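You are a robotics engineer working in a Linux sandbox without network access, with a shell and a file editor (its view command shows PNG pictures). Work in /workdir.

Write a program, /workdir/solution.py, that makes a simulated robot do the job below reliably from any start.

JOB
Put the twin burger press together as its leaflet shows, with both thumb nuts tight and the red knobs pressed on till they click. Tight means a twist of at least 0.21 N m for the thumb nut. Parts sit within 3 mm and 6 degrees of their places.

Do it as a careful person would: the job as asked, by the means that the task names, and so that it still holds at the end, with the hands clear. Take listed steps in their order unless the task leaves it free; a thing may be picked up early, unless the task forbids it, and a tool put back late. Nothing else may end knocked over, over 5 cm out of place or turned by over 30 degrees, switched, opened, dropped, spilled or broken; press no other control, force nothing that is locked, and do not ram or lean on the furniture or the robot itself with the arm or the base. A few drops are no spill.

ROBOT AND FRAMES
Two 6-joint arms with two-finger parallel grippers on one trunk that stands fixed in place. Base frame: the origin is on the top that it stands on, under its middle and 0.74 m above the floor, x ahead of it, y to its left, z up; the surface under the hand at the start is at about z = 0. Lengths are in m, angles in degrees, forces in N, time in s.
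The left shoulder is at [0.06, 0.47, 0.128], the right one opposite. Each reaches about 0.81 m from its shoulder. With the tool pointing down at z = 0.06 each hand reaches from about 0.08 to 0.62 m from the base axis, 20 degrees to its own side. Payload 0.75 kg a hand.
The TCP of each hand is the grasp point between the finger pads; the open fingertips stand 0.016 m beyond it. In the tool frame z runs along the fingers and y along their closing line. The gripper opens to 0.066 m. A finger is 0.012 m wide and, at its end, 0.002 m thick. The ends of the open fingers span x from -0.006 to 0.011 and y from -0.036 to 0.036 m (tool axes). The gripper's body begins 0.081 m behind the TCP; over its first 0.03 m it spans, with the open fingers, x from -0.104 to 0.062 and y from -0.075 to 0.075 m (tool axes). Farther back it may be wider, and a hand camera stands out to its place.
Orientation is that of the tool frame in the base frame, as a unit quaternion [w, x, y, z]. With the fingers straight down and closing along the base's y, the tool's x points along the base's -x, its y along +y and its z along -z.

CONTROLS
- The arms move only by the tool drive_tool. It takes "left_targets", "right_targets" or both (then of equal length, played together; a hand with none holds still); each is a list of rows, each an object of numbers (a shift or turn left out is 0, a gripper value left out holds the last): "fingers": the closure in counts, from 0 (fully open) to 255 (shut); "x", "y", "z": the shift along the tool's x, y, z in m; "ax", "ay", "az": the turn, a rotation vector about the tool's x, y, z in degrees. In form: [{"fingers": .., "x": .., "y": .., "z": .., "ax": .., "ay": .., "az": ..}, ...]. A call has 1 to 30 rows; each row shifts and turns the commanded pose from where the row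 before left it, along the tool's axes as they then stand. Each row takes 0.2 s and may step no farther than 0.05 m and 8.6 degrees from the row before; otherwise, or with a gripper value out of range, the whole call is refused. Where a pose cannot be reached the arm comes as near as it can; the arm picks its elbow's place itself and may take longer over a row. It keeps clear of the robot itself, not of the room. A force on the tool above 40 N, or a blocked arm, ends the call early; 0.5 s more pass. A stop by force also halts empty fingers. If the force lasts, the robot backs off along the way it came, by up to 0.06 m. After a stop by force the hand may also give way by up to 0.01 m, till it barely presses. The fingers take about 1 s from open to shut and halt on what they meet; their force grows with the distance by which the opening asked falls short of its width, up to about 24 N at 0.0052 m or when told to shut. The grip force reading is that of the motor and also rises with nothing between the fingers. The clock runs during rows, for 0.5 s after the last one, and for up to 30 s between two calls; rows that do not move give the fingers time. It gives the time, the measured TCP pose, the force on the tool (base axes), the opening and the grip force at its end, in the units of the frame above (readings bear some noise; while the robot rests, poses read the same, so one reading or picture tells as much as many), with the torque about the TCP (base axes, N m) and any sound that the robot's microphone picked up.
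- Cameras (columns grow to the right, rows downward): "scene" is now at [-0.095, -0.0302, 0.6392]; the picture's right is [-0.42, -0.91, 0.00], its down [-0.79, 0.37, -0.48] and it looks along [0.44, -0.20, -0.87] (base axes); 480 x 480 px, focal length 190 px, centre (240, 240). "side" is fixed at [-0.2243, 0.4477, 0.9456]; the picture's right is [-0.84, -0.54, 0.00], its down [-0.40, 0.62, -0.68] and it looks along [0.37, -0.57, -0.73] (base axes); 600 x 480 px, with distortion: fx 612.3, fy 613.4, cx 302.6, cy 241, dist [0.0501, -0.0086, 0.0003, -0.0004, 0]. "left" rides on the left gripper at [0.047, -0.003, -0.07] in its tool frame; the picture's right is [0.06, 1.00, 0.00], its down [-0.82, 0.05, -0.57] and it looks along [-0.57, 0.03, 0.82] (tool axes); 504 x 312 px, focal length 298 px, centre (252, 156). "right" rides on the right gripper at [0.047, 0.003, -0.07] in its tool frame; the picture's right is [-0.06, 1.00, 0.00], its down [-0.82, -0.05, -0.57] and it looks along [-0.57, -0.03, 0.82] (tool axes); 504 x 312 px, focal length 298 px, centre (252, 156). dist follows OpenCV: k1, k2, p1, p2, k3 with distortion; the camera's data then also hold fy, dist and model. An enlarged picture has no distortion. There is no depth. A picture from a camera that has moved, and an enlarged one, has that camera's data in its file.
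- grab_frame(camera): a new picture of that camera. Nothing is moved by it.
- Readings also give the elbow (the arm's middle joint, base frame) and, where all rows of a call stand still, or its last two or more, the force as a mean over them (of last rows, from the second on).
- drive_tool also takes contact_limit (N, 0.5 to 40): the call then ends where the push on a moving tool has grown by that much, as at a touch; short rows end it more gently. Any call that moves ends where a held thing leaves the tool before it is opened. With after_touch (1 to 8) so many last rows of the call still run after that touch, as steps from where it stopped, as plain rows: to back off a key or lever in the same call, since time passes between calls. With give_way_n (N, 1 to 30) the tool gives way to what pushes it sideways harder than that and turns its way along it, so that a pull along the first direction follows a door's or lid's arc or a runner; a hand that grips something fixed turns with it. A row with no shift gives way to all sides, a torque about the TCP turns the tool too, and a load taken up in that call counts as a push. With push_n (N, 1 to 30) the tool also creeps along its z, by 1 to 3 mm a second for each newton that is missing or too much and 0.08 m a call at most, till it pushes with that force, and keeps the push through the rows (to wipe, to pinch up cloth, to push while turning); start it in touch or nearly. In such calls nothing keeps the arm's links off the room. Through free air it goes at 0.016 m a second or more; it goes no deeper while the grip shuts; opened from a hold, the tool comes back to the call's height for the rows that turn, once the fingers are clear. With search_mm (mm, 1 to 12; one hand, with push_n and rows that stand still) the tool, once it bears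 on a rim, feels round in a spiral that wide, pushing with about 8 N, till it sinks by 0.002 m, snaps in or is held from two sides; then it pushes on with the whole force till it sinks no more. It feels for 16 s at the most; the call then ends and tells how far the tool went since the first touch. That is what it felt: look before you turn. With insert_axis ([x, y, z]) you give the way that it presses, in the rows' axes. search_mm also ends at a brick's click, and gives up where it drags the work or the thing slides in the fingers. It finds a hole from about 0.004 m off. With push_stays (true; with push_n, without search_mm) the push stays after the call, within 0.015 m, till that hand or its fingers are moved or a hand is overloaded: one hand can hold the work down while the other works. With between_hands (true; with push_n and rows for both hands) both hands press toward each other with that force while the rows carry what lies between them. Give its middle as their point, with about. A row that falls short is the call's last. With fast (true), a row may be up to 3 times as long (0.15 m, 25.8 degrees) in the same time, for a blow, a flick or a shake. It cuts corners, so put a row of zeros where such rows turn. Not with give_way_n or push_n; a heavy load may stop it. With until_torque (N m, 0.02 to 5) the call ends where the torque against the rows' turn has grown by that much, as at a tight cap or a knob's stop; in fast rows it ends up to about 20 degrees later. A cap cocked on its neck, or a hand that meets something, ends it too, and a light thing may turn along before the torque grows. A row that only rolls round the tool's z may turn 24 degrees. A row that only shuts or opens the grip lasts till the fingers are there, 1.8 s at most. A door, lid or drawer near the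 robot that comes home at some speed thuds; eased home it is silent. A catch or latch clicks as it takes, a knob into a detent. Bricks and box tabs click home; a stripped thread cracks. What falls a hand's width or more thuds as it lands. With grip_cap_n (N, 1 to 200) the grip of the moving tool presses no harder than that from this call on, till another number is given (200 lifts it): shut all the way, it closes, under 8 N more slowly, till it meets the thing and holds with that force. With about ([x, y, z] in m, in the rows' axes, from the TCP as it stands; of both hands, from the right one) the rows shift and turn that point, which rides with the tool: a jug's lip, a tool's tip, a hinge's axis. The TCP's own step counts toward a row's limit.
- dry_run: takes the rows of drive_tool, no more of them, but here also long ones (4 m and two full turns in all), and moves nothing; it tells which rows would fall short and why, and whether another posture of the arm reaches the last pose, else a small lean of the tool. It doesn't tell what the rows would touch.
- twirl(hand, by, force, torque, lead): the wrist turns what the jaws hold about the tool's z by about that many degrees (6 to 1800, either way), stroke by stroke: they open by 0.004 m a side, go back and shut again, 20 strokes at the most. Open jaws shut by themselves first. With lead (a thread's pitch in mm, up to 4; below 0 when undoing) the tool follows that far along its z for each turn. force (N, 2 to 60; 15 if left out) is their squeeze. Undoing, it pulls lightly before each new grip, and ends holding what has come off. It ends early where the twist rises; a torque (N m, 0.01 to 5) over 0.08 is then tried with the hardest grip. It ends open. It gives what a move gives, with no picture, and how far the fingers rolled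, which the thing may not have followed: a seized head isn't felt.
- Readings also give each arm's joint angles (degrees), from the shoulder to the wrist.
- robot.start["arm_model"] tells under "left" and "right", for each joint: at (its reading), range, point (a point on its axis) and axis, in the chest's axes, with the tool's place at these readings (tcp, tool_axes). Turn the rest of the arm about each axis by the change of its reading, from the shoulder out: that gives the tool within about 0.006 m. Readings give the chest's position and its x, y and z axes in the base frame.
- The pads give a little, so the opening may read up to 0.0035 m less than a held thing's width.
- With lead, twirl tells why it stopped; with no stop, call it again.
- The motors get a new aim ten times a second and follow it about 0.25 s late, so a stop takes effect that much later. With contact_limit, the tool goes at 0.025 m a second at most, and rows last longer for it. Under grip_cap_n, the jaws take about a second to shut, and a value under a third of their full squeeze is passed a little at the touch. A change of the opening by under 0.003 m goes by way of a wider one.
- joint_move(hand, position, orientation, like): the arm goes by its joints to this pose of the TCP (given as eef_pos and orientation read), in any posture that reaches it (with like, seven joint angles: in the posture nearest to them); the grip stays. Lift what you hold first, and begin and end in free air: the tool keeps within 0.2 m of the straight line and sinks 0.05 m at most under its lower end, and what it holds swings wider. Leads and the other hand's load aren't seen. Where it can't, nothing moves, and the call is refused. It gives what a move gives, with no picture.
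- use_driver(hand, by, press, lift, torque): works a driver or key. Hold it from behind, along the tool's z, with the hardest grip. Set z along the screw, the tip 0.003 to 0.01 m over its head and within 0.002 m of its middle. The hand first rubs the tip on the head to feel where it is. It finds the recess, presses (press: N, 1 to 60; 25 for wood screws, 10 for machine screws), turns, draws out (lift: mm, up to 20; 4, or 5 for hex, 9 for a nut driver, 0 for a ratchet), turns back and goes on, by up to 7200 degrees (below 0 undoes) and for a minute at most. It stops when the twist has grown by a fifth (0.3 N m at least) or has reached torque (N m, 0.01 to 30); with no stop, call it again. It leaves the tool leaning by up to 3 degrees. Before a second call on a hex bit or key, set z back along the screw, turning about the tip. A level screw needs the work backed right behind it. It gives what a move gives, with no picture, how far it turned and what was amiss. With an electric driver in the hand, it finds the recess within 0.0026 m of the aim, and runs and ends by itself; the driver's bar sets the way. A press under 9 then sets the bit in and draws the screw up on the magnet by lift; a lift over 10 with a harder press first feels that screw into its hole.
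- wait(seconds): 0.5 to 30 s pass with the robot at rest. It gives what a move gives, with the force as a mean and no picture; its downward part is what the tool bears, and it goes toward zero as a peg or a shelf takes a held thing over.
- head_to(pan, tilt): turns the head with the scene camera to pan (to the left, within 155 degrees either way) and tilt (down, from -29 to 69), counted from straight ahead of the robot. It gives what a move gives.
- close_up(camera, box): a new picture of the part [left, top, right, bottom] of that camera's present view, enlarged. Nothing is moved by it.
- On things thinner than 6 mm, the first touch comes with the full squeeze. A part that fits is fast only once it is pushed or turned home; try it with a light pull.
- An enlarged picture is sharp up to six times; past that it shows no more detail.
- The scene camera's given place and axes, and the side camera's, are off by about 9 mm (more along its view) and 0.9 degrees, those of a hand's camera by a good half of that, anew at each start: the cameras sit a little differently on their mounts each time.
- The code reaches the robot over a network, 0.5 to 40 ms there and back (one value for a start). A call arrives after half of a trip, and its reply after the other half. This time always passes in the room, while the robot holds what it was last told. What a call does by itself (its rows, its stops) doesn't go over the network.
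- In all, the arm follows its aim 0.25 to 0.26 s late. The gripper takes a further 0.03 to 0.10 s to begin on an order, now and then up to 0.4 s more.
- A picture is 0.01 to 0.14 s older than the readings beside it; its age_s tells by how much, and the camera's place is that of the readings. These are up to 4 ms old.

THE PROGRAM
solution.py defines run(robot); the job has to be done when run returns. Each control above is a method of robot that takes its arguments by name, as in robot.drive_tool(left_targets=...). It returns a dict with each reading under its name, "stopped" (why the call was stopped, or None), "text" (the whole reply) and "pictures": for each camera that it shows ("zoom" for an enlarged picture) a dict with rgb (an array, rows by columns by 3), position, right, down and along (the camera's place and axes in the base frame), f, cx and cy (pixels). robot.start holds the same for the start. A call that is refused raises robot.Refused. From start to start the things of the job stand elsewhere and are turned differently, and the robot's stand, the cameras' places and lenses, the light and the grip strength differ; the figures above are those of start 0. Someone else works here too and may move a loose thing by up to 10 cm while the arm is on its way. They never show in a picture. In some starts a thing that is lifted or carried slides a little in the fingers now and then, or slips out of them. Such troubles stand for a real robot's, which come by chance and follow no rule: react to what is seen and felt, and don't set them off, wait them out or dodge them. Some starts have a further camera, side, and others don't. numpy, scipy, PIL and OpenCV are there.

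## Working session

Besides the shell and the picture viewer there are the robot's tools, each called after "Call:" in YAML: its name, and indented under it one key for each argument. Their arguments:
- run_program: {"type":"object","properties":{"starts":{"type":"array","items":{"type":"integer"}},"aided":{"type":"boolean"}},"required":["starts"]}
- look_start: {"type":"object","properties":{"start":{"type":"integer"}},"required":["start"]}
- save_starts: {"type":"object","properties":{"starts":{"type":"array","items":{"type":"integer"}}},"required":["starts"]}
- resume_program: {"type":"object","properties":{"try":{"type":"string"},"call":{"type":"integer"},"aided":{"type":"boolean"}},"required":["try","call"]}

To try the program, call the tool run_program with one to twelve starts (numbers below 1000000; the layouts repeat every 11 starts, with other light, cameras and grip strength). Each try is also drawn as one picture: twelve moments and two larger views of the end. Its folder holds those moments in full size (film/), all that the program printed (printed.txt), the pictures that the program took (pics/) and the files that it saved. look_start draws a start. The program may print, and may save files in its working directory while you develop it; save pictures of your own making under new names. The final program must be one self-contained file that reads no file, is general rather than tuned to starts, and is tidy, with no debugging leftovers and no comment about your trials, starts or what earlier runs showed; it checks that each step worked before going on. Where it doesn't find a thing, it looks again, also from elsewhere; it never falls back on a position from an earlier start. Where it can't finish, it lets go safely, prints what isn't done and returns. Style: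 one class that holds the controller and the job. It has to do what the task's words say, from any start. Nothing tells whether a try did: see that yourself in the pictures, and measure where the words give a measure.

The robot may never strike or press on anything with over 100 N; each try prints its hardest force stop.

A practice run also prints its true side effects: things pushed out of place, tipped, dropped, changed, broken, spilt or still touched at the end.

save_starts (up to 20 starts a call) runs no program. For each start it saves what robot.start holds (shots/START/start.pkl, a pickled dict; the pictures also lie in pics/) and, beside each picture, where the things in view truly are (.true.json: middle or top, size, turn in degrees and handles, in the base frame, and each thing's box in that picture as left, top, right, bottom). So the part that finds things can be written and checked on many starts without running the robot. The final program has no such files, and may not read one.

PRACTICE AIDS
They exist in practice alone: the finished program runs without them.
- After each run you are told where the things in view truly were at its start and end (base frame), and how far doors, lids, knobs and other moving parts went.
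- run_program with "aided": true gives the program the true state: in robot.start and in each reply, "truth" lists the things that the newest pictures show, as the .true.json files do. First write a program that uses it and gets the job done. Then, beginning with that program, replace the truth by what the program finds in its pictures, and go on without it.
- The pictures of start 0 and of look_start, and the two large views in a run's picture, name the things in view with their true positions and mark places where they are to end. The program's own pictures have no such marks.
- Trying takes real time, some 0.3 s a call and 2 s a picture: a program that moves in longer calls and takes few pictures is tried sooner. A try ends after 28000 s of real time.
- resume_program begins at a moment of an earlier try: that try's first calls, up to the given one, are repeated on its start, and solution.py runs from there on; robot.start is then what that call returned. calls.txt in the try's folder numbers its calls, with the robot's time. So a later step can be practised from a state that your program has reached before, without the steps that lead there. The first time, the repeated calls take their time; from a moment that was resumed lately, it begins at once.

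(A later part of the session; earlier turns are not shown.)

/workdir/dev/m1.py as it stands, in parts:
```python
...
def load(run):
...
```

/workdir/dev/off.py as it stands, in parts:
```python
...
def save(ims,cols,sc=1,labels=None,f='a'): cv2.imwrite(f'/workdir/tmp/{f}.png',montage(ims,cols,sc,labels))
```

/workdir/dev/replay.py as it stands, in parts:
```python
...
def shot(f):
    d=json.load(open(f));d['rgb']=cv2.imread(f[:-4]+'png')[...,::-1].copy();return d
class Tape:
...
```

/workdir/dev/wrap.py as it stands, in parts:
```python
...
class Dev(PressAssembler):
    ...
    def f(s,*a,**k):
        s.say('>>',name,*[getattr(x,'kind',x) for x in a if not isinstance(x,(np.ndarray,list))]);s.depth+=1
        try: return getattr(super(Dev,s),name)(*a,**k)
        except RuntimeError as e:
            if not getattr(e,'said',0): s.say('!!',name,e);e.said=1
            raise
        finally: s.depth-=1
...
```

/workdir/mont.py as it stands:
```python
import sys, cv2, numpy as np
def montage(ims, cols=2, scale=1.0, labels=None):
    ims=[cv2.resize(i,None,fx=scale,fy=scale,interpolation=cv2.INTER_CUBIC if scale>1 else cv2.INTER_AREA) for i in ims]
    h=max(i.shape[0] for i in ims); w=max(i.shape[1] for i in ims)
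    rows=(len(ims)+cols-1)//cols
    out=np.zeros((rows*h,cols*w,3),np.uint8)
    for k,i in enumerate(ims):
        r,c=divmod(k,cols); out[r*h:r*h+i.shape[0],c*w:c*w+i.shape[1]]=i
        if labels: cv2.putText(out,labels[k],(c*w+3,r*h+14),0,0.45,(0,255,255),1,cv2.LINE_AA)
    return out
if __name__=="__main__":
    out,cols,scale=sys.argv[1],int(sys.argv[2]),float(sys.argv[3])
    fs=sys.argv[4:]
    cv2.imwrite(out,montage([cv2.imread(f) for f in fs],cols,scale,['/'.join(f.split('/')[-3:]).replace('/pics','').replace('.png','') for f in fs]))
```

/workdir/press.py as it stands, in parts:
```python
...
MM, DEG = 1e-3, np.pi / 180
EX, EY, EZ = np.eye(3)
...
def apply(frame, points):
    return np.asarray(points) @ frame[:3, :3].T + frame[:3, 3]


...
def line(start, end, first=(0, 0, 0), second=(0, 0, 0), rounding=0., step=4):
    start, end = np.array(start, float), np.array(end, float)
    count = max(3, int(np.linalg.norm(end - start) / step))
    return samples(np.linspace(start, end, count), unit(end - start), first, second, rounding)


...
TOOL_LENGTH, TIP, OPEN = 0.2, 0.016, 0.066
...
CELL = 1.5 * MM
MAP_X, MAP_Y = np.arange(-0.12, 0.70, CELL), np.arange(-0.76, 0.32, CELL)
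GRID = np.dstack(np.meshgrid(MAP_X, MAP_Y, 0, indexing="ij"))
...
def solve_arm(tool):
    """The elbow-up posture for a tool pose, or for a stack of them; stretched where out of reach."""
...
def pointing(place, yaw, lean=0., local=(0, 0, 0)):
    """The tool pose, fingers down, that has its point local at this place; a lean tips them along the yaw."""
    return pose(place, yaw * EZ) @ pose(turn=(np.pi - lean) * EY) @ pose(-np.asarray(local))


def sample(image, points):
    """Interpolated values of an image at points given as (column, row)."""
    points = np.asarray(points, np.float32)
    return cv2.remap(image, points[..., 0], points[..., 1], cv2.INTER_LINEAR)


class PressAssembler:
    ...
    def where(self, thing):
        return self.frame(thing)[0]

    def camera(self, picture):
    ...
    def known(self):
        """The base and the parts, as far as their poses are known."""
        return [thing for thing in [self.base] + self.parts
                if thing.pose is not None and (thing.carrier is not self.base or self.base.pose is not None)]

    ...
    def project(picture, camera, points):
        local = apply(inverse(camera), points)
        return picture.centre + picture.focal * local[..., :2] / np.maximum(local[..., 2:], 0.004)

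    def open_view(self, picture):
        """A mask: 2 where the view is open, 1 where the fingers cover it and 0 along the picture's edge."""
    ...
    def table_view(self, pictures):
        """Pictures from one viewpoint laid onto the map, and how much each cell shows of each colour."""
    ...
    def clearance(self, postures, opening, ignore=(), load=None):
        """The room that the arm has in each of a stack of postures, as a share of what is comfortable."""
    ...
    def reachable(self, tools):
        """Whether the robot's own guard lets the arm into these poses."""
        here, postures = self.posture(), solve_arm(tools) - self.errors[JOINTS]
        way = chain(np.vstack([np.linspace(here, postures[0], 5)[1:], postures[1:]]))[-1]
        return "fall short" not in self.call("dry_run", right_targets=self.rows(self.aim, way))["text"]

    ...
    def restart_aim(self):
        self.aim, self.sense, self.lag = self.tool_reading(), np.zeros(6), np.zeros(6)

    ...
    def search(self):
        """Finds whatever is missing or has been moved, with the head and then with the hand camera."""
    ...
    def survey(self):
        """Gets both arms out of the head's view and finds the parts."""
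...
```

View /workdir/tmp/a.png

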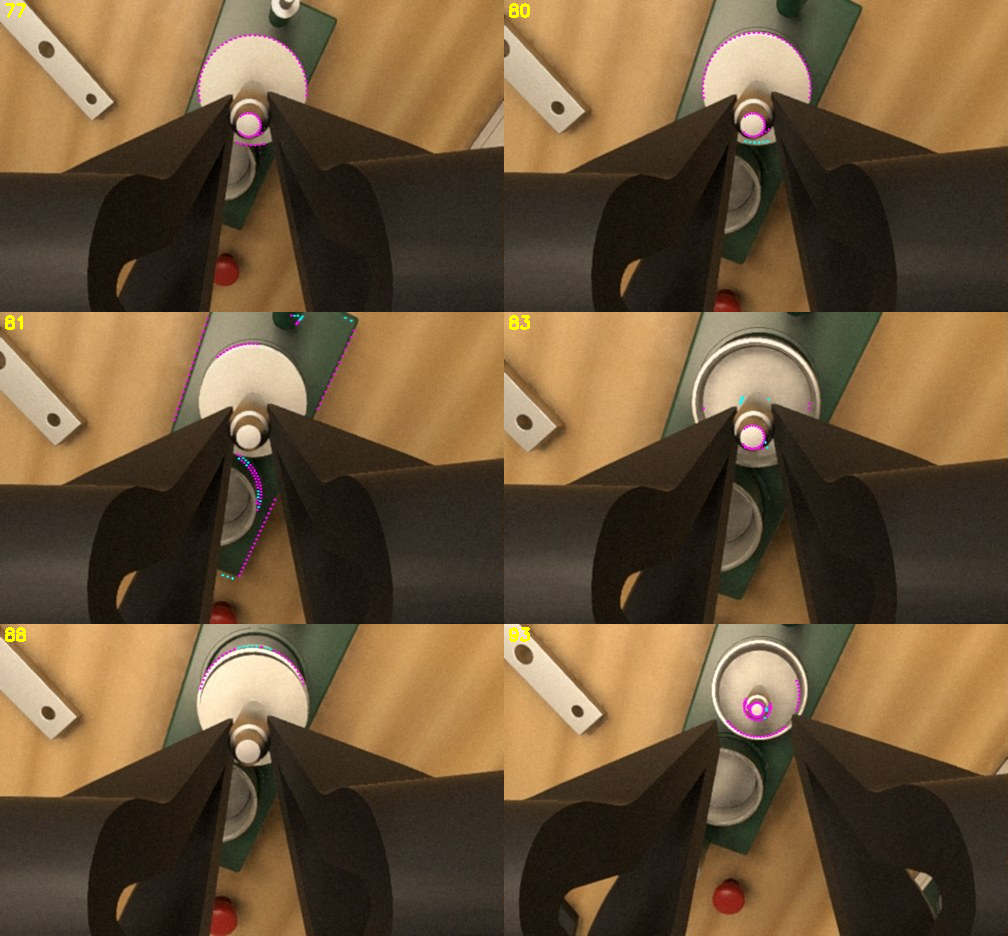

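```bash
cd /workdir/runs; for s in 22 24 25 29; do echo == $s; grep "fit#.* base ok\|>> do_step" 014_start$s/log.txt | python3 -c "
import sys,re,numpy as np
last=None;step=''
for l in sys.stdin:
    if 'do_step' in l: step=l.split('do_step')[1].strip();continue
    p=np.array(re.search(r'at \[([^\]]*)\]',l).group(1).split(),float);y=float(l.split('yaw')[1])
    if last is not None and (np.linalg.norm(p-last[0])>2 or abs(y-last[1])>1.2) and step: print(step,l.split()[0],(p-last[0]).round(1)[:2],round(y-last[1],1),end='; ')
    last=(p,y)
print()"; done; awk '/do_step bridge/{f=1} /do_step nut/{f=0} f' 014_start25/log.txt | awk '/insert/{f=1} f' | sed 's/d \[[^]]*\] //' | cut -c1-150 | head -48
```

```text
== 22
nut 1 556 [-3.3 -0.4] 5.8; nut 1 567 [-4.8 -0.7] 1.6; nut 1 589 [-7.6  1.5] 7.5; nut 1 604 [0.6 0.8] -2.1; nut -1 628 [-4.4 -2.3] -1.1; 
== 24
nut 1 645 [-5.7  0.2] 3.6; 
== 25
plunger 1 246 [-0.6  2.3] 0.0; nut 1 500 [-0.9  1. ] 1.4; nut 1 514 [1.6 1.3] 0.2; nut 1 526 [-8.4 -0.9] 3.0; 
== 29
nut 1 522 [-4.1 -1.8] 4.5; 
 306  368.0   >> insert bridge 0
 307  368.0    choose q [ 50.5  -7.  124.1  -0.1  63.4 -43. ] lean 1 room 1.72
 308  372.6    move 17 to [ 243.1 -248.1  172.6] err [-1.9 -0.5  8.6] F [ 2.   2.3 -0.7]
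 309  372.6    fit#97 bridge ok 0.97 at [ 241.6 -251.4  164.4] tilt [-0.6 -1.4] in hand [ 3.2  0.  16.7] 0 
 309  372.6    fit#98 base NO 0.00 at [ 243.4 -252.2    0. ] tilt [-0.   0.1] yaw 93.8
 309  372.6    fit#99 base NO 0.00 at [ 243.4 -252.2    0. ] tilt [-0.   0.1] yaw 93.8
 309  372.6    FORGET base
 309  372.6    !! insert the base is not where it was
 309  372.6   >> recover 0 bridge False
 311  375.9    move 4 to [ 241.2 -248.7  201.1] err [ 0.2  0.5 -0.5] F [ 0.3  0.6 -3.3]
 311  375.9    >> search
 312  380.5     move 13 to [ 340. -440.  270.] err [-1.5  0.7  4.5] F [-0.5  0.3 -3. ]
 319  380.5     fit#100 base ok 0.82 at [ 243.6 -253.3    0. ] tilt [-0.  0.] yaw 93.8
 319  380.5   >> insert bridge 0
 320  380.5    choose q [ 50.5  -7.4 124.5  -0.4  63.2 -43. ] lean 0 room 1.75
 321  387.8    move 13 to [ 243.4 -249.9  173.2] err [ 1.  -2.6 -4.2] F [ 0.2  0.2 -0. ]
 322  387.8    fit#101 bridge ok 0.95 at [ 244.4 -256.1  152.4] tilt [0.2 0.8] in hand [ 3.2  0.1 16.7] 1 
 322  387.8    fit#102 base ok 1.00 at [ 243.5 -253.3    0. ] tilt [-0.  0.] yaw 93.8
 323  389.7    move 4 to [ 243.3 -249.9  148.2] err [-1.3  0.2  1.2] F [ 0.1  0.  -0. ]
 324  389.7    fit#103 bridge ok 0.96 at [ 242.1 -253.   132.6] tilt [0.3 0.1] in hand [ 3.1  0.1 16.8] 1 
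 324  389.7    fit#104 base ok 1.00 at [ 243.4 -253.3    0. ] tilt [-0.  0.] yaw 93.8
 324  389.7    >> lower_in bridge 0
 325  391.6     move 4 to [ 243.2 -250.   144.7] err [ 0.9 -0.6 -0. ] F [-0.4  0.2  0.3]
 326  393.2     move 3 to [ 243.2 -250.   140.3] err [-0.7  1.1 -0.7] F [-0.5 -0.5 -0.4]
 327  394.3     move 1 to [ 243.  -249.8  139.6] err [ 0.6 -0.2 -0.3] F [-0.1  0.3 -0.4]
 328  395.9     move 3 to [ 243.2 -250.   136.3] err [-0.2 -0.6 -0.2] F [ 0.5 -0.2  0. ]
 329  397.2     move 2 to [ 243.2 -250.   134.3] err [ 0.  -0.1  1. ] F [-0.5 -0.   0.2]
 330  398.6     move 2 to [ 243.2 -250.   134.3] err [0.5 0.4 0.4] F [0.1 0.  0. ]
 331  400.3     move 4 to [ 243.2 -250.   129.7] err [-0.8  0.7 -0.2] F [-0.1 -0.1  0.4]
 332  401.9     move 3 to [ 243.2 -250.   126.8] err [ 0.6 -0.3  0. ] F [-0.1  0.1  0.3]
 333  403.0     move 1 to [ 243.3 -249.9  126.8] err [ 0.1 -0.5 -0.4] F [ 0.4 -0.1  0.3]
 334  404.6     move 3 to [ 243.2 -250.   123.4] err [-0.3 -0.5  0.6] F [-0.3  0.1 -0.1]
 335  406.1     move 3 to [ 243.2 -250.   121. ] err [-0.2  0.1  0.7] F [ 0.3 -0.   0.2]
 336  407.5     move 2 to [ 243.2 -250.   120.8] err [-0.   0.3 -1.1] F [-0.1 -0.6  0.2]
 337  409.2     move 4 to [ 243.2 -250.   113.7] err [ 0.3  0.2 -0.8] F [-0.5  1.1  0.3]
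 338  410.9     move 4 to [ 243.2 -250.   106.9] err [0.4 0.3 0.8] F [-0.1  0.2  0.2]
 339  412.7     move 4 to [ 243.2 -250.   101.7] err [-0.8  0.1  0.3] F [0.7 1.1 1.1]
 340  414.4     move 4 to [ 243.2 -250.    96.8] err [-0.1  0.1  0.6] F [-0.6  1.9  1. ]
 341  414.4    fit#105 bridge ok 0.98 at [ 243.5 -253.1   80.5] tilt [-0.1  0.2] in hand [ 3.1 -0.1 16.9] 0 
 341  414.4    fit#106 base ok 1.00 at [ 243.4 -253.3    0. ] tilt [-0.  0.] yaw 93.9
 341  414.4    miss [0.3 0.8 0.2]
 341  414.4   >> let_go bridge base
 342  415.7    move 1 to [ 243.  -249.9   97.7] err [-0.1  0.   0. ] F [-1.   1.5 -2.5]
 343  416.9    grip 40 -> 40.3
 344  419.0   move 6 to [ 243.9 -251.3  135.3] err [ 0.7 -0.  -0.4] F [ 0.6  0.6 -2.4]
 345  419.0   fit#107 base ok 0.82 at [ 243.7 -253.2    0. ] tilt [-0.  0.] yaw 93.7
 345  419.0   fit#108 bridge ok 0.96 at [ 243.8 -254.1   80.6] tilt [-0.1  0.3] 
 345  419.0   miss [1.  0.6 0.3]
```

```bash
cd /workdir/runs; awk '$1>=536 && $1<=608' 014_start22/log.txt | grep -v "miss\|grip 4\|roll -" | sed 's/d \[[^]]*\] //' | cut -c1-150 | awk '/move/{last=$0;next} /grip 0/{print last} {print}'; python3 - <<'E'
import pickle,numpy as np
r=pickle.load(open('014_start22/raw.pkl','rb'))
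for n,c,k,rep in r:
    if 536<=n<=608 and c=='drive_tool' and len(k['right_targets'][0])==1 and 'z' not in k['right_targets'][0]: print(n,k['right_targets'][0],np.round(rep['right_joint angles'],1),rep.get('right_mean force'),rep['right_ft_torque'],rep['right_grip_width']) if n in range(548,556) or n in range(582,589) else 0
E
```

```text
 537  663.3    fit#134 base ok 0.87 at [ 262.2 -211.     0. ] tilt [0.1 0. ] yaw 90.7
 537  663.3    fit#135 nut ok 0.89 at [ 261.8 -122.5   92.6] tilt [-0.6  0.1] 
 541  668.2    move 1 to [ 261.4 -123.1  112.9] err [-0.1  0.4  0.2] F [-0.3 -0.5  0.5]
 542  669.4    grip 0 -> 28.1
 543  673.1    roll 300 twist 0.03 tool [ 261.6 -122.1  112. ]
 547  678.0    fit#136 base ok 0.89 at [ 262.  -210.7    0. ] tilt [0.1 0. ] yaw 90.8
 547  678.0    fit#137 nut ok 0.90 at [ 261.7 -122.6   91.4] tilt [-0.5 -0.1] 
 549  680.6    move 1 to [ 261.1 -122.2  112.7] err [-0.3 -0.  -0.1] F [-0.  -0.1 -0. ]
 550  681.9    grip 0 -> 28.1
 551  683.7    CALL drive_tool {'until_torque': 0.3} stopped in row 7 (right hand): the torque grew by the amount asked; the commanded pose is now the
 551  683.7    roll 214 twist None tool [ 263.5 -127.9  112. ]
 554  689.2    roll 2 twist -0.02 tool [ 261.1 -120.2  112.3]
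 556  689.2    fit#138 base NO 0.49 at [ 262.  -210.8    0. ] tilt [0.1 0. ] yaw 90.8
 556  689.2    fit#139 base ok 0.87 at [ 258.7 -211.1    0. ] tilt [0.1 0. ] yaw 96.6
 556  689.2    fit#140 nut ok 0.94 at [ 249.4 -123.2   91.3] tilt [-0.4 -0.2] 
 560  694.2    move 1 to [ 249.  -122.7  113.2] err [ 0.1  0.  -0.1] F [-0.2  0.2 -0.2]
 561  695.4    grip 0 -> 29.1
 562  697.3    CALL drive_tool {'until_torque': 0.3} stopped in row 6 (right hand): the torque grew by the amount asked; the commanded pose is now the
 562  697.3    roll 189 twist None tool [ 251.9 -127.   113.1]
 565  701.9    roll 1 twist -0.05 tool [ 250.4 -122.   113. ]
 567  701.9    fit#141 base NO 0.64 at [ 258.7 -211.1    0. ] tilt [0.1 0. ] yaw 96.6
 567  701.9    fit#142 base ok 0.84 at [ 253.9 -211.8    0. ] tilt [0.1 0. ] yaw 98.2
 567  701.9    fit#143 nut ok 0.92 at [ 243.2 -124.1   91.3] tilt [-0.  -0.1] 
 572  708.5    move 1 to [ 242.2 -124.7  112.6] err [-0.1 -0.2  0.1] F [ 1.2  2.6 -0.4]
 573  709.7    grip 0 -> 28.3
 574  711.5    CALL drive_tool {'until_torque': 0.3} stopped in row 7 (right hand): the torque grew by the amount asked; the commanded pose is now the
 574  711.5    roll 166 twist None tool [ 243.1 -123.2  113. ]
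 577  715.8    roll 2 twist 0.02 tool [ 243.3 -123.3  112.8]
 579  715.8    fit#144 base ok 0.80 at [ 253.7 -212.     0. ] tilt [0.1 0. ] yaw 98.0
 579  715.8    fit#145 nut ok 0.92 at [ 243.3 -124.3   91.2] tilt [-0.  0.] 
 582  719.5    move 1 to [ 242.3 -125.   112.9] err [-0.1  0.3  0.1] F [-0.1 -0.6  0.1]
 583  720.8    grip 0 -> 28.1
 584  722.6    CALL drive_tool {'until_torque': 0.3} stopped in row 7 (right hand): the torque grew by the amount asked; the commanded pose is now the
 584  722.6    roll 146 twist None tool [ 246.8 -129.9  112.7]
 585  724.3    CALL drive_tool {} stopped in row 6 (right hand): the held thing left the tool; the commanded pose is now the measured one tool [ 246.4
 589  727.0    fit#146 base NO 0.48 at [ 253.8 -212.     0. ] tilt [0.1 0. ] yaw 97.9
 589  727.0    fit#147 base ok 0.67 at [ 246.1 -210.5    0. ] tilt [0.1 0. ] yaw 105.5
 589  727.0    fit#148 nut ok 0.95 at [ 225.6 -124.9   90.3] tilt [ 0.5 -0. ] 
 597  737.2    move 1 to [ 223.7 -125.8  112.3] err [-0.4  1.2 -0. ] F [ 1.8  3.3 -0.2]
 598  738.4    grip 0 -> 28.9
 599  739.5    roll 20 twist 0.19 tool [ 223.2 -125.1  112.5]
 600  740.7    roll 8 twist 0.32 tool [ 221.7 -124.6  112.3]
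 604  744.0   fit#149 base ok 0.91 at [ 246.7 -209.7    0. ] tilt [0.1 0. ] yaw 103.4
 604  744.0   fit#150 nut ok 0.94 at [ 227.  -124.1   91.3] tilt [-1.  -0.1] 
 604  744.0  >> do_step nut -1
 604  744.0   >> take nut
 605  745.6    grip 66 -> 65.9
 606  745.6    choose q [  4.1  -3.8 137.9   0.   45.9  -0. ] lean 0 room 1.96
550 {'fingers': 255} [  61.    12.4    0.    96.5   -1.7   71.4 -149.6] [1.27, 0.76, 2.77] [-0.03, 0.12, 0.01] 0.0281
551 {'az': np.float64(21.415647280639767)} [ 60.7  12.4   0.   96.5  -2.5  72.3 -50.8] None [-0.09, -0.12, -0.35] 0.0279
552 {'az': np.float64(-19.827269105151025)} [  61.5   12.4    0.    96.5   -1.5   70.5 -151.8] [-0.88, 7.66, -4.49] [0.17, -0.09, -0.1] 0.0243
553 {'fingers': 94} [  61.5   12.5    0.    96.4   -1.5   70.6 -151.8] [-0.52, -0.67, -0.87] [0.06, -0.04, 0.02] 0.0414
554 {'az': np.float64(1.7464740946496125)} [  61.2   12.5    0.    96.4   -2.    70.9 -150.8] [-0.05, 0.81, 0.13] [0.1, -0.02, -0.02] 0.0414
583 {'fingers': 255} [  62.6    9.8    0.   100.2   -0.6   69.2 -152.2] [0.1, -0.65, 2.06] [-0.15, 0.07, -0.02] 0.0281
584 {'az': np.float64(20.838756891609528)} [ 62.    9.8   0.  100.2  -1.3  70.  -59.2] None [0.02, -0.09, -0.03] 0.0279
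585 {'az': np.float64(-22.73338916466894)} [  62.5    9.8    0.   100.    -0.7   67.9 -146.8] [6.48, 12.54, 2.27] [0.05, -0.05, -0.01] 0.0
586 {'fingers': 94} [  62.6    9.8    0.    99.9   -0.7   67.9 -146.3] [0.09, -0.6, 0.01] [0.04, 0.02, 0.04] 0.0412
587 {'az': np.float64(-3.8887989712586215)} [  62.6    9.8    0.    99.9   -0.7   67.9 -150.3] [-0.29, 0.06, -0.31] [0.0, -0.03, 0.0] 0.0412
```

```bash
cd /workdir/runs; awk '/do_step knob -1/{f=1} f' 014_start26/log.txt | sed 's/d \[[^]]*\] //' | cut -c1-140 | awk '/>> take/{t=1} /fit#|miss|!!|>> |choose/{print} /move/{if(n++<0)print}' | head -36; awk '/do_step knob -1/{f=1} f' 014_start26/log.txt | awk '/lower_in/{c++} c==1' | grep move | cut -c1-110
```

```text
 774  969.4  >> do_step knob -1
 774  969.4   >> take knob
 776  970.8    choose q [ 5.  24.1 95.6 -0.  60.3 79.6] lean 0 room 1.21
 779  976.6    fit#191 knob ok 1.00 at [ 496.4 -431.4   -0. ] tilt [-0.  0.] 
 783  979.6    fit#192 knob ok 0.95 at [ 497.  -431.3   -0. ] tilt [-0.  0.] 
 793  992.3    fit#193 knob ok 0.99 at [ 498.5 -431.2   29.2] tilt [-0.4  0.7] in hand [ 3.   0.1 29.4] 1 
 793  992.3   >> insert knob -1
 794  992.3    choose q [ 60.7  -3.8 110.6  -0.8  73.  -77.6] lean 1 room 2.50
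 799 1004.5    fit#194 knob ok 0.97 at [ 223.3 -188.2  156.9] tilt [ 0.5 -0.2] in hand [ 3.   0.1 29.2] 1 
 799 1004.5    fit#195 base ok 0.83 at [ 190.7 -176.8    0. ] tilt [ 0. -0.] yaw 162.8
 799 1004.5    fit#196 plunger NO 0.46 at [ 226.9 -188.3   26.6] tilt [ 0.  -0.1] 
 803 1007.0    fit#197 knob ok 0.97 at [ 227.6 -186.4  131.5] tilt [-0.1 -0.3] in hand [ 3.   0.1 29.1] 1 
 803 1007.0    fit#198 base ok 0.87 at [ 191.5 -176.7    0. ] tilt [ 0. -0.] yaw 162.7
 803 1007.0    fit#199 plunger NO 0.00 at [ 227.6 -188.3   26.6] tilt [ 0.  -0.1] 
 803 1007.0    >> lower_in knob -1
 812 1015.7    fit#200 knob ok 0.91 at [ 227.8 -187.5  123.8] tilt [-0.  -0.5] in hand [ 3.1  0.1 29.1] 1 
 812 1015.7    fit#201 base ok 0.85 at [ 192.  -176.8    0. ] tilt [ 0. -0.] yaw 162.8
 812 1015.7    fit#202 plunger NO 0.00 at [ 228.2 -188.3   26.6] tilt [ 0.  -0.1] 
 812 1015.7    miss [ 1.2 12.3  0.4]
 816 1017.5    fit#203 knob ok 0.96 at [ 227.9 -190.9  129.4] tilt [-0.5  0.5] in hand [ 3.3  0.1 28.9] 0 
 816 1017.5    fit#204 base ok 0.84 at [ 191.9 -177.     0. ] tilt [ 0. -0.] yaw 162.8
 816 1017.5    fit#205 plunger NO 0.00 at [ 228.  -188.5   26.6] tilt [ 0.  -0.1] 
 816 1017.5    >> lower_in knob -1
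 824 1025.0    fit#206 knob ok 0.95 at [ 228.6 -186.9  123.3] tilt [ 0.4 -1.4] in hand [ 3.   0.  29.1] 1 
 824 1025.0    fit#207 base ok 0.87 at [ 192.2 -176.7    0. ] tilt [ 0. -0.] yaw 162.8
 824 1025.0    fit#208 plunger NO 0.00 at [ 228.4 -188.3   26.6] tilt [ 0.  -0.1] 
 824 1025.0    miss [ 1.9 11.9  1.4]
 829 1028.3    fit#209 knob ok 0.98 at [ 226.9 -187.5  131.6] tilt [-0.1  0.6] in hand [ 3.3  0.1 28.9] 0 
 829 1028.3    fit#210 base ok 0.84 at [ 191.7 -177.     0. ] tilt [ 0. -0.] yaw 162.7
 829 1028.3    fit#211 plunger NO 0.00 at [ 227.9 -188.6   26.6] tilt [ 0.  -0.1] 
 829 1028.3    >> lower_in knob -1
 838 1037.1    fit#212 knob ok 0.95 at [ 228.9 -188.   123.9] tilt [ 0.  -0.7] in hand [ 3.2  0.1 28.9] 1 
 838 1037.1    fit#213 base ok 0.84 at [ 192.3 -176.9    0. ] tilt [ 0. -0.] yaw 162.9
 838 1037.1    fit#214 plunger NO 0.00 at [ 228.5 -188.4   26.6] tilt [ 0.  -0.1] 
 838 1037.1    miss [ 2.2 12.4  0.6]
 842 1038.8    fit#215 knob ok 0.91 at [ 228.6 -190.3  130.7] tilt [-0.   0.4] in hand [ 3.3  0.1 28.8] 0 
 804 1009.2     move 4 to [ 225.  -186.1  155.2] err [ 0.5  0.  -0.4] F [-0.6 -0.6  0.5]
 805 1010.5     move 2 to [ 225.  -186.1  152.6] err [ 0.1 -0.7  0.9] F [1.6 2.8 0.5]
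 806 1011.9     move 2 to [ 225.  -186.1  152.6] err [0.1 0.7 0.3] F [ 1.  -0.4 10.4]
 807 1013.0     move 1 to [ 225.  -186.   152.9] err [-0.   0.5  0. ] F [ 1.   0.9 10.5]
 808 1014.2     move 1 to [ 224.9 -186.   152.9] err [-0.1 -0.2  0.1] F [0.3 1.1 9.1]
 809 1015.7     move 3 to [ 225.  -186.1  150. ] err [0.1 0.7 2.9] F [-0.2  0.  12.1]
 813 1017.5    move 2 to [ 225.6 -186.   160.5] err [-0.6 -2.3 -2.3] F [ 0.2  0.4 -2.2]
```

```bash
cd /workdir/runs; grep -h "wall" 014_start*/log.txt | awk '{print $(NF-2)}' | cut -c1-6 | tr '\n' ' '; echo; awk '/do_step plunger -1/{f=1} f' 014_start28/log.txt | awk '/!!/{exit} {print}' | sed 's/.*short by/short/' | cut -c1-60 | sort | uniq -c | sort -rn | head -8; cd ..; cat > dev/w1.py <<'E'
from off import *
from replay import Tape
ims=[]
for s in (21,28):
    A=PressAssembler(Tape(f'/workdir/runs/014_start{s}',99));A.survey()
    v=A.table_view(A.first_survey)
    col=np.zeros(GRID.shape,np.uint8)
    for p in sorted(A.first_survey,key=lambda p:p.focal):
        px=A.project(p,A.camera(p)[0],GRID);ins=sample(A.open_view(p),px)==2;col[ins]=sample(p.rgb,px)[ins]
    for im in(col[...,::-1].copy(),cv2.cvtColor((v.wood*255).astype(np.uint8),cv2.COLOR_GRAY2BGR)):
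        j=int((A.wall+.015-MAP_Y[0])/CELL);cv2.line(im,(j,0),(j,999),(0,0,255),1);ims.append(im[::-1,::-1])
save(ims,2,.7)
E
python3 dev/w1.py
```

```text
-0.602 -0.775 -0.602 -0.589 -0.643 -0.605 -0.599 -0.653 -0.647 -0.662 -0.641 -0.595 
      8 short 0.017 m and 0.0 degrees; no clear posture reaches the 
      4 short 0.018 m and 0.0 degrees; no clear posture reaches the 
      3 short 0.021 m and 0.0 degrees; no clear posture reaches the 
      3 short 0.019 m and 0.0 degrees; no clear posture reaches the 
      2 short 0.024 m and 0.0 degrees; no clear posture reaches the 
      2 short 0.023 m and 0.0 degrees; no clear posture reaches the 
      2 short 0.015 m and 0.0 degrees; no clear posture reaches the 
      2 short 0.014 m and 0.0 degrees; no clear posture reaches the 
```

View /workdir/tmp/a.png

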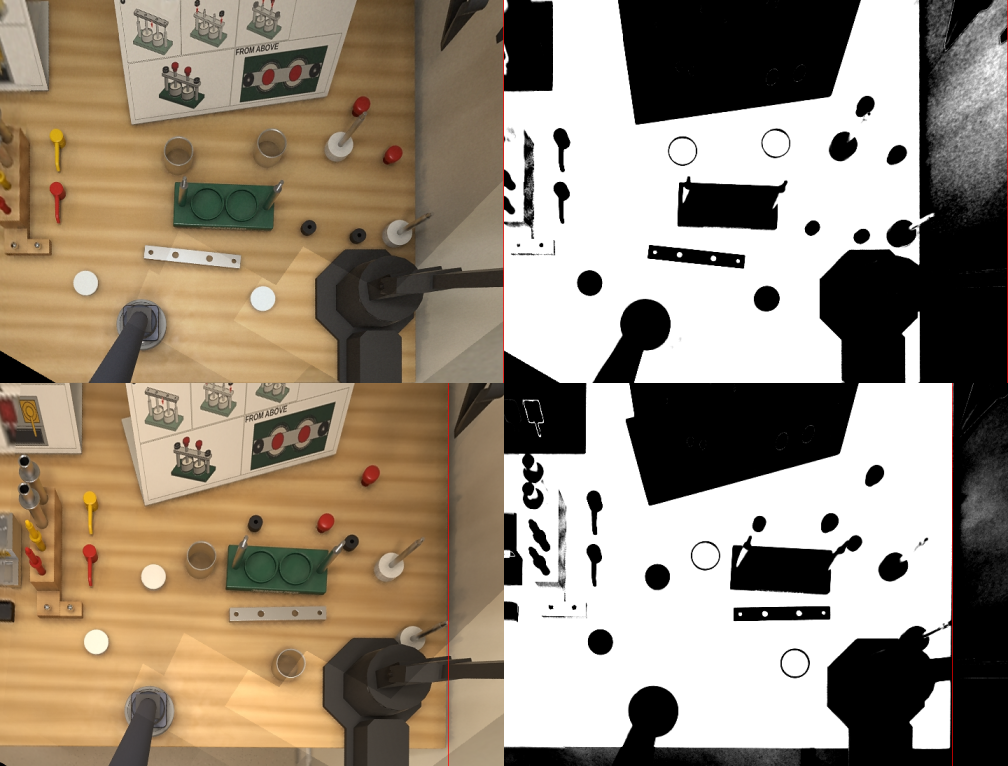

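```bash
cd /workdir; ls runs/014_start28/state; python3 -c "
import pickle;st=pickle.load(open('runs/014_start28/start.pkl','rb'))
m=st['arm_model']['right'];print([(j['range']) for j in m['joints']] if 'joints' in m else m)" | cut -c1-600
cat > solution.py <<'E'
import sys; sys.path[:0]=['/workdir','/workdir/dev']
import wrap as W
from press import *
import pickle,glob
def job(A):
    A.restart_aim();out=[]
    part=[p for p in A.known() if p.kind=='plunger' and p.carrier is None][0];frame=A.where(part)
    for grip in 66,84:
      for yaw in np.arange(-180,180,20):
        for lean in np.arange(-60,61,12):
            t=pointing(apply(frame,grip*MM*EZ),yaw*DEG,lean*DEG,[3*MM,0,TIP]);q=solve_arm(t)
            room=A.clearance(q,0.03,[part])
            if room>-.6: out.append((grip,yaw,lean,room,q/DEG,A.reachable(np.array([t,t]))))
    pickle.dump(out,open('probe.pkl','wb'))
n=max(int(f.split('/')[-1][:-4]) for f in glob.glob('/workdir/runs/014_start28/state/*'))
def run(robot): W.run(robot,job,('014_start28',n))
E
```

```text
135.pkl
211.pkl
253.pkl
299.pkl
40.pkl
97.pkl
{'at': [0.14, -4.06, 0.0, 97.59, -0.1, 87.01, 0.21], 'range': [[-175.0, 175.0], [-104.0, 70.0], [0.0, 0.0], [2.0, 178.0], [-175.0, 175.0], [-105.0, 126.0], [-175.0, 175.0]], 'point': [[0.06, -0.47, -0.048], [0.06, -0.47, 0.0], [0.06, -0.47, 0.0], [0.0982, -0.4699, 0.3035], [0.2978, -0.4694, 0.2912], [0.3976, -0.4692, 0.285], [0.3966, -0.4694, 0.1803]], 'axis': [[0.0, 0.0, 1.0], [-0.0024, 1.0, 0.0], [0.0, 0.0, 0.0], [-0.0024, 1.0, 0.0], [0.9981, 0.0024, -0.0615], [-0.0025, 1.0, -0.0018], [-0.0093, -0.0018, -1.0]], 'slides': [False, False, False, False, False, False, False], 'tcp': [0.3958, -0.4
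```

Call:
resume_program:
  try: "014_start28"
  call: 3

```text
start 28: the program ran to its end; ended at 11 s after 170 calls; force stops 0; side effects: none; picture: runs/015_start28/film.png
truly, at the start (base frame, m): press base middle [0.303, -0.265, 0.051], turned -93.0 degrees; press bridge middle [0.212, -0.268, 0.005], turned -89.0 degrees; mould ring middle [0.319, -0.104, 0.016], turned 90.0 degrees; mould disc middle [0.289, -0.005, 0.005], turned 26.0 degrees; press plunger middle [0.311, -0.502, 0.047], turned 116.0 degrees; mould ring middle [0.101, -0.288, 0.016], turned 144.0 degrees; mould disc middle [0.15, 0.115, 0.005], turned -43.0 degrees; press plunger middle [0.158, -0.548, 0.047], turned -123.0 degrees; thumb nut middle [0.401, -0.219, 0.008], turned -122.0 degrees; push knob middle [0.399, -0.364, 0.013], turned 172.0 degrees; thumb nut middle [0.361, -0.42, 0.008], turned -23.0 degrees; push knob middle [0.499, -0.457, 0.013], turned 34.0 degrees; pump spout middle [0.309, 0.128, 0.011], turned -90.0 degrees; pump plunger middle [0.275, 0.215, 0.061], turned 90.0 degrees; valve ball middle [0.217, 0.167, 0.019], turned 90.0 degrees; pump plunger middle [0.323, 0.215, 0.061], turned 90.0 degrees
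truly, at the end (base frame, m): press base middle [0.303, -0.265, 0.051], turned -93.0 degrees; press bridge middle [0.212, -0.268, 0.005], turned -89.0 degrees; mould ring middle [0.319, -0.104, 0.016], turned 90.0 degrees; mould disc middle [0.289, -0.005, 0.005], turned 26.0 degrees; press plunger middle [0.311, -0.502, 0.047], turned 116.0 degrees; mould ring middle [0.101, -0.288, 0.016], turned 144.0 degrees; mould disc middle [0.15, 0.115, 0.005], turned -43.0 degrees; press plunger middle [0.158, -0.548, 0.047], turned -123.0 degrees; thumb nut middle [0.401, -0.219, 0.008], turned -122.0 degrees; push knob middle [0.399, -0.364, 0.013], turned 172.0 degrees; thumb nut middle [0.361, -0.42, 0.008], turned -23.0 degrees; push knob middle [0.499, -0.457, 0.013], turned 34.0 degrees; mustard jar middle [0.34, 0.515, 0.053], turned -93.0 degrees; ketchup jar middle [0.24, 0.515, 0.053], turned -86.0 degrees; pump stand middle [0.333, 0.36, 0.02], turned -90.0 degrees; drip pan middle [0.216, 0.36, 0.008], turned -92.0 degrees
```

```bash
cd /workdir; python3 - <<'E'
import pickle,numpy as np
D=pickle.load(open('runs/015_start28/probe.pkl','rb'))
print(len(D))
for g,y,l,r,q,ok in D:
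    if ok: print(g,y,l,round(r,1),q.round().astype(int).tolist(),end=' | ')
print()
for G in(66,84): print(G,'tested leans',sorted({(int(l)) for g,y,l,r,q,ok in D if g==G}),sum(g==G for g,*_ in D))
E
```

```text
170
66 -40 -24 -0.4 [-38, -16, 141, 1, 79, 2] | 66 -40 -12 0.2 [-38, -27, 146, 1, 73, 2] | 66 -40 0 -0.0 [-37, -39, 152, 0, 67, 3] | 66 -20 -60 -0.5 [-27, 13, 128, -6, 98, -4] | 66 -20 -48 -0.4 [-27, 4, 132, -6, 92, -5] | 66 -20 -36 -0.2 [-28, -6, 136, -5, 86, -6] | 66 -20 -24 0.1 [-30, -17, 141, -4, 79, -8] | 66 -20 -12 0.4 [-32, -28, 147, -3, 73, -11] | 66 -20 0 0.1 [-36, -39, 152, 0, 67, -16] | 66 160 0 -0.4 [-37, -41, 153, 0, 68, 163] | 66 160 12 0.3 [-33, -29, 147, -3, 74, 168] | 66 160 24 -0.5 [-30, -18, 142, -4, 80, 171] | 84 -180 -12 -0.5 [-54, -51, 154, 10, 70, 123] | 84 -180 0 0.4 [-38, -43, 150, 0, 73, 142] | 84 -180 12 0.7 [-28, -33, 146, -6, 78, 154] | 84 -180 24 1.0 [-22, -22, 141, -9, 83, 160] | 84 -180 36 1.0 [-19, -12, 137, -11, 89, 165] | 84 -180 48 0.8 [-16, -2, 134, -12, 95, 168] | 84 -180 60 0.1 [-15, 8, 130, -13, 101, 170] | 84 -160 -24 -0.5 [-80, -46, 155, 24, 76, 73] | 84 -160 -12 0.1 [-58, -47, 153, 12, 72, 98] | 84 -160 0 0.5 [-38, -42, 150, 0, 73, 122] | 84 -160 12 0.6 [-24, -35, 147, -9, 77, 139] | 84 -160 24 0.7 [-15, -25, 144, -14, 82, 150] | 84 -140 -24 -0.4 [-76, -37, 151, 22, 78, 57] | 84 -140 -12 0.1 [-58, -42, 151, 12, 73, 78] | 84 -140 0 0.5 [-38, -42, 150, 0, 72, 102] | 84 -140 12 0.3 [-20, -38, 148, -11, 75, 123] | 84 -120 0 0.0 [-38, -42, 150, 0, 72, 82] | 84 -100 0 -0.4 [-38, -42, 149, 0, 72, 62] | 84 -40 -24 -0.4 [-38, -19, 139, 1, 84, 2] | 84 -40 -12 0.2 [-38, -30, 144, 0, 78, 2] | 84 -40 0 -0.0 [-37, -41, 149, 0, 72, 3] | 84 -20 -60 -0.5 [-27, 11, 127, -6, 102, -5] | 84 -20 -48 -0.4 [-27, 1, 131, -6, 96, -6] | 84 -20 -36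 -0.2 [-28, -9, 135, -5, 90, -7] | 84 -20 -24 0.1 [-30, -19, 139, -4, 83, -9] | 84 -20 -12 0.4 [-32, -30, 144, -3, 78, -11] | 84 -20 0 0.1 [-36, -41, 149, 0, 72, -16] | 84 0 -60 1.0 [-15, 9, 130, -13, 100, -10] | 84 0 -48 1.0 [-16, -1, 133, -12, 94, -12] | 84 0 -36 1.0 [-18, -11, 137, -11, 88, -15] | 84 0 -24 1.0 [-22, -21, 141, -9, 83, -19] | 84 0 -12 1.0 [-27, -31, 145, -6, 77, -25] | 84 0 0 0.5 [-36, -41, 149, 0, 72, -36] | 84 0 12 0.1 [-52, -50, 154, 10, 69, -54] | 84 0 24 -0.3 [-77, -55, 158, 24, 73, -83] | 84 20 -12 0.6 [-22, -33, 146, -8, 76, -40] | 84 20 0 0.5 [-36, -42, 149, 0, 72, -56] | 84 20 12 0.3 [-55, -46, 152, 12, 71, -79] | 84 20 24 -0.2 [-77, -46, 155, 25, 76, -105] | 84 40 0 0.5 [-36, -42, 150, 0, 72, -76] | 84 40 12 0.3 [-56, -42, 151, 12, 73, -99] | 84 40 24 -0.1 [-74, -38, 151, 22, 78, -121] | 84 60 0 0.5 [-36, -42, 150, 0, 72, -96] | 84 60 12 0.3 [-54, -39, 149, 11, 75, -117] | 84 60 24 -0.4 [-68, -32, 148, 19, 80, -134] | 84 80 0 0.5 [-36, -42, 150, 0, 73, -116] | 84 80 12 0.6 [-51, -35, 147, 9, 76, -134] | 84 100 12 0.6 [-47, -33, 146, 7, 77, -149] | 84 120 0 0.4 [-36, -43, 150, 0, 73, -156] | 84 120 12 1.1 [-42, -32, 145, 4, 78, -164] | 84 120 24 -0.4 [-46, -21, 140, 6, 84, -168] | 84 160 0 0.4 [-37, -43, 150, 0, 73, 163] | 84 160 12 0.6 [-33, -31, 145, -3, 78, 168] | 84 160 24 -0.4 [-30, -20, 140, -4, 84, 171] | 
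66 tested leans [-60, -48, -36, -24, -12, 0, 12, 24, 36, 48, 60] 77
84 tested leans [-60, -48, -36, -24, -12, 0, 12, 24, 36, 48, 60] 93
```

```bash
cd /workdir/runs; for s in 24 26 27; do echo == $s; grep -B9 "left the tool" 014_start$s/log.txt | grep "grip 0\|move\|in hand\|CALL\|NO" | sed 's/stopped in row/row/; s/(right hand).*measured one//; s/tilt \[[^]]*\]//' | cut -c1-135; done; echo; grep -B6 "plunger has slipped" 014_start24/log.txt | cut -c1-130 | head -7
```

```text
== 24
 270  327.7    move 3 to [ 168.5 -393.6   81.5] err [0.2 0.8 2.2] F [2.  0.9 0.8]
 271  329.0    move 2 to [ 168.5 -393.6   81.5] err [ 0.2  0.2 -2.1] F [0.6 0.2 1.8]
 272  330.3    grip 0 -> 10.9
 273  332.3    move 5 to [ 176.  -388.2  107.3] err [-5.3 -2.5 -5.2] F [ -5.4  -2.4 -21.9]
 274  333.6    move 2 to [ 176.  -388.2  107.3] err [-0.6  0.   0.8] F [ -7.9  -1.8 -21.8]
 276  333.6    fit#72 plunger NO 0.54 at [ 168.7 -392.3   29.2] d [0. 0. 0.]  in hand [-17.9   0.   77.1] 19 
 276  333.6    fit#73 plunger ok 0.84 at [ 165.8 -394.7   18.9] d [ -2.9  -2.3 -10.3]  in hand [-17.7  -0.3  88.1] 18 
 278  335.5    CALL drive_tool {} row 5  tool [ 192.5 -378.2  124.3] open 0.0
 278  335.5    move 27 to [ 333.8 -169.5  204.1] err [-141.3 -208.7  -79.8] F [1.9 0.5 0.4]
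 309  366.8    move 5 to [ 175.  -391.9   83.9] err [-0.4  0.9  0. ] F [ 0.6 -0.1  2. ]
 310  368.4    move 3 to [ 174.2 -392.1   81.5] err [-0.4 -0.6  1.7] F [ 2.3  1.6 -0.1]
 311  369.7    move 2 to [ 174.2 -392.1   81.5] err [-0.6  0.1 -1.7] F [-1.6 -1.2 -0.1]
 312  371.0    grip 0 -> 11.1
 313  373.0    move 5 to [ 183.  -389.3  108. ] err [-4.  -2.2 -4. ] F [ -6.7  -2.7 -21.6]
 315  373.0    fit#77 plunger NO 0.62 at [ 170.8 -394.3   24.6] d [0. 0. 0.]  in hand [-18.2   0.   77.8] 19 
 315  373.0    fit#78 plunger ok 1.00 at [ 173.7 -392.4   20.2] d [ 2.9  1.9 -4.5]  in hand [-22.7   1.1  80.9] 22 
 317  374.9    CALL drive_tool {} row 5  tool [ 187.1 -388.7  135.3] open 0.0
 317  374.9    move 26 to [ 333.3 -167.8  198.5] err [-146.2 -220.9  -63.2] F [0.8 0.6 0.9]
== 26
 252  307.4    move 3 to [ 114.8 -286.8  113.9] err [-0.6  0.9  1.1] F [1.3 2.  0.2]
 253  308.8    move 2 to [ 114.8 -286.8  113.9] err [ 1.1 -0.4 -1.7] F [-0.1  0.1  1. ]
 254  309.9    move 1 to [ 115.5 -285.8  111.7] err [-0.1 -0.5 -0.1] F [ 0.3 -0.1  1.1]
 255  311.9    move 5 to [ 113.3 -290.1  102.9] err [-0.2  0.3  2.7] F [0.9 2.4 0.3]
 256  313.8    move 5 to [ 112.3 -292.    96.2] err [-0.5 -0.9 -2.1] F [0.  0.2 1.4]
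 257  315.7    move 5 to [ 110.7 -295.4   84.8] err [0.4 0.  0.7] F [0.5 0.2 1.5]
 258  317.3    move 3 to [ 110.3 -296.3   81.5] err [-0.3  1.9  0.1] F [ 0.3 -0.1  1.5]
 259  318.6    grip 0 -> 11.2
 260  321.1    CALL drive_tool {} row 7  tool [ 113.4 -287.5  110.3] open 0.0
 260  321.1    move 5 to [ 112.7 -286.7  109.2] err [ 0.7 -0.8  1.1] F [ 0.1 -0.2 -2.1]
 261  321.9    CALL drive_tool {} row 1  tool [ 113.4 -287.5  110.3] open 0.0
1157 1333.0    fit#351 knob ok 1.00 at [ 230.1 -186.3  124.4] d [-0.3  0.3  0.3]  in hand [ 0.9  0.6 29.9] 8 
1157 1333.0    fit#353 plunger NO 0.00 at [ 229.  -187.    26.6] d [0. 0. 0.]  
1159 1336.5    move 4 to [ 227.1 -183.2  174. ] err [-0.5  0.4 -8.1] F [-0.4 -0.4 -2. ]
1160 1338.0    move 3 to [ 227.1 -183.2  174. ] err [ 1.   0.1 -1.9] F [ 0.2  0.5 -2.2]
1161 1342.9     CALL drive_tool {} heard: thud | row 22  tool [ 336.2 -374.4  252.7] open 0.0
1161 1342.9     move 18 to [ 340. -440.  270.] err [ -3.8  65.6 -17.3] F [-0.1 -0.1  1.2]
== 27
 333  393.9    move 5 to [ 153.9 -369.5   85.5] err [ 0.4 -0.5  0.2] F [0.4 0.  1.7]
 334  395.4    move 3 to [ 153.  -370.5   81.5] err [-0.4  0.4 -0.5] F [-0.2  0.3  1.6]
 335  396.8    grip 0 -> 11.0
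 336  398.7    move 5 to [ 159.4 -363.5  109.3] err [-4.3 -4.7 -5. ] F [ -4.2  -6.1 -25.5]
 337  400.2    move 3 to [ 159.4 -363.5  109.3] err [-0.9 -0.5  0.5] F [ -5.2  -6.3 -25.2]
 339  400.2    fit#88 plunger NO 0.65 at [ 152.4 -369.7   29.1] d [0. 0. 0.]  in hand [-17.7   0.   79.2] 18 
 339  400.2    fit#89 plunger ok 0.92 at [ 150.9 -371.8   19.1] d [ -1.6  -2.1 -10. ]  in hand [-18.4  -0.4  89.5] 19 
 341  402.0    CALL drive_tool {} row 4  tool [ 168.5 -342.3  124.5] open 0.0
 341  402.0    move 11 to [ 201.9 -208.   205.6] err [ -33.4 -134.2  -81.1] F [1.6 2.2 1.3]
 372  432.4    move 5 to [ 154.1 -369.2   86.2] err [0.3 0.7 0.7] F [0.2 0.1 1.9]
 373  434.2    move 4 to [ 153.1 -370.3   81.5] err [-0.3 -0.2  0.3] F [-0.1  0.7  1.7]
 374  435.5    grip 0 -> 11.0
 375  437.4    move 5 to [ 159.1 -363.9  109.8] err [-4.3 -5.1 -6.1] F [ -4.8  -6.  -26. ]
 376  439.0    move 3 to [ 159.1 -363.9  109.8] err [-0.2 -0.7 -1.3] F [ -6.9  -8.6 -23.8]
 378  439.0    fit#93 plunger NO 0.62 at [ 153.2 -370.8   27.3] d [0. 0. 0.]  in hand [-19.    0.   79.4] 18 
 378  439.0    fit#94 plunger ok 0.88 at [ 152.  -372.    18.9] d [-1.2 -1.2 -8.4]  in hand [-20.2   0.1  87.8] 19 
 380  440.8    CALL drive_tool {} row 5  tool [ 169.7 -340.9  125.2] open 0.0
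 380  440.8    move 11 to [ 200.8 -208.2  204.5] err [ -31.1 -132.7  -79.3] F [ 1.9  2.5 -0.2]

 443  510.3     move 2 to [ 341.  -225.4  119.8] err [-0.1 -0.2 -0.5] F [ 0.  -0.6  0. ]
 444  512.0     move 4 to [ 341.1 -225.   113.3] err [ 1.2  0.7 -0.3] F [ 0.5 -0.7  1.1]
 445  513.7     move 4 to [ 341.1 -225.   107. ] err [0.9 0.8 1.2] F [ 0.5 -1.3 11.9]
 446  515.5     move 4 to [ 341.1 -225.   102.2] err [0.5 0.6 5.6] F [-1.2 -2.5 15.9]
 448  515.5    fit#109 plunger NO 0.63 at [ 339.2 -231.1   32.9] d [0. 0. 0.] tilt [-0.6 -0.6] in hand [13.3 -1.3 74. ] 4 
 448  515.5    fit#110 plunger NO 0.43 at [ 339.2 -231.1   32.9] d [0. 0. 0.] tilt [-0.6 -0.6] in hand [13.3 -1.3 74. ] 4 
 448  515.5    !! insert the plunger has slipped
```

```bash
cd /workdir; ls runs/014_start27/pics | sed -n 1,24p | tr '\n' ' '; cat > dev/s1.py <<'E'
from off import *
import json
from replay import shot
# pictures of the hand camera and the side camera that show the shoulder's foot
best=[]
for f in glob.glob('/workdir/runs/014_start2[4-8]/pics/*_right.json')+glob.glob('/workdir/runs/014_start2*/pics/000_side.json'):
    d=json.load(open(f));v=np.array([.13,-.42,.03])-d['position'];z=v@d['along']
    if z<=0: continue
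    u=np.array([v@d['right'],v@d['down']])/z
    if abs(u[0])<.6 and -.5<u[1]<.1 or 'side' in f: best.append((d['position'][2],f,u))
best.sort(key=lambda b:b[0]);print(len(best))
sel=[b for b in best if 'right' in b[1]];sel=[sel[i] for i in np.linspace(0,len(sel)-1,5).astype(int)]
ims=[shot(b[1])['rgb'][...,::-1] for b in sel]
side=[b for b in best if 'side' in b[1]]
if side:
    d=shot(side[0][1]);c=(side[0][2]*d['f']+[d['cx'],d['cy']]).astype(int);im=cv2.getRectSubPix(d['rgb'][...,::-1].copy(),(168,104),(float(c[0]),float(c[1])));ims.append(cv2.resize(im,(504,312),interpolation=cv2.INTER_CUBIC))
print([b[1][14:] for b in sel],side[:1])
save([np.uint8(255*(i/255)**.6) for i in ims],2)
E
python3 dev/s1.py
```

```text
000_left.json 000_left.png 000_right.json 000_right.png 000_scene.json 000_scene.png 000_side.json 000_side.png 003_scene.json 003_scene.png 004_zoom.json 004_zoom.png 005_zoom.json 005_zoom.png 006_zoom.json 006_zoom.png 007_zoom.json 007_zoom.png 008_zoom.json 008_zoom.png 009_zoom.json 009_zoom.png 012_right.json 012_right.png 15
['014_start25/pics/747_right.json', '014_start25/pics/042_right.json', '014_start27/pics/042_right.json', '014_start26/pics/1326_right.json', '014_start26/pics/1264_right.json'] [(0.7069, '/workdir/runs/014_start23/pics/000_side.json', array([ 0.24, -0.04]))]
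```

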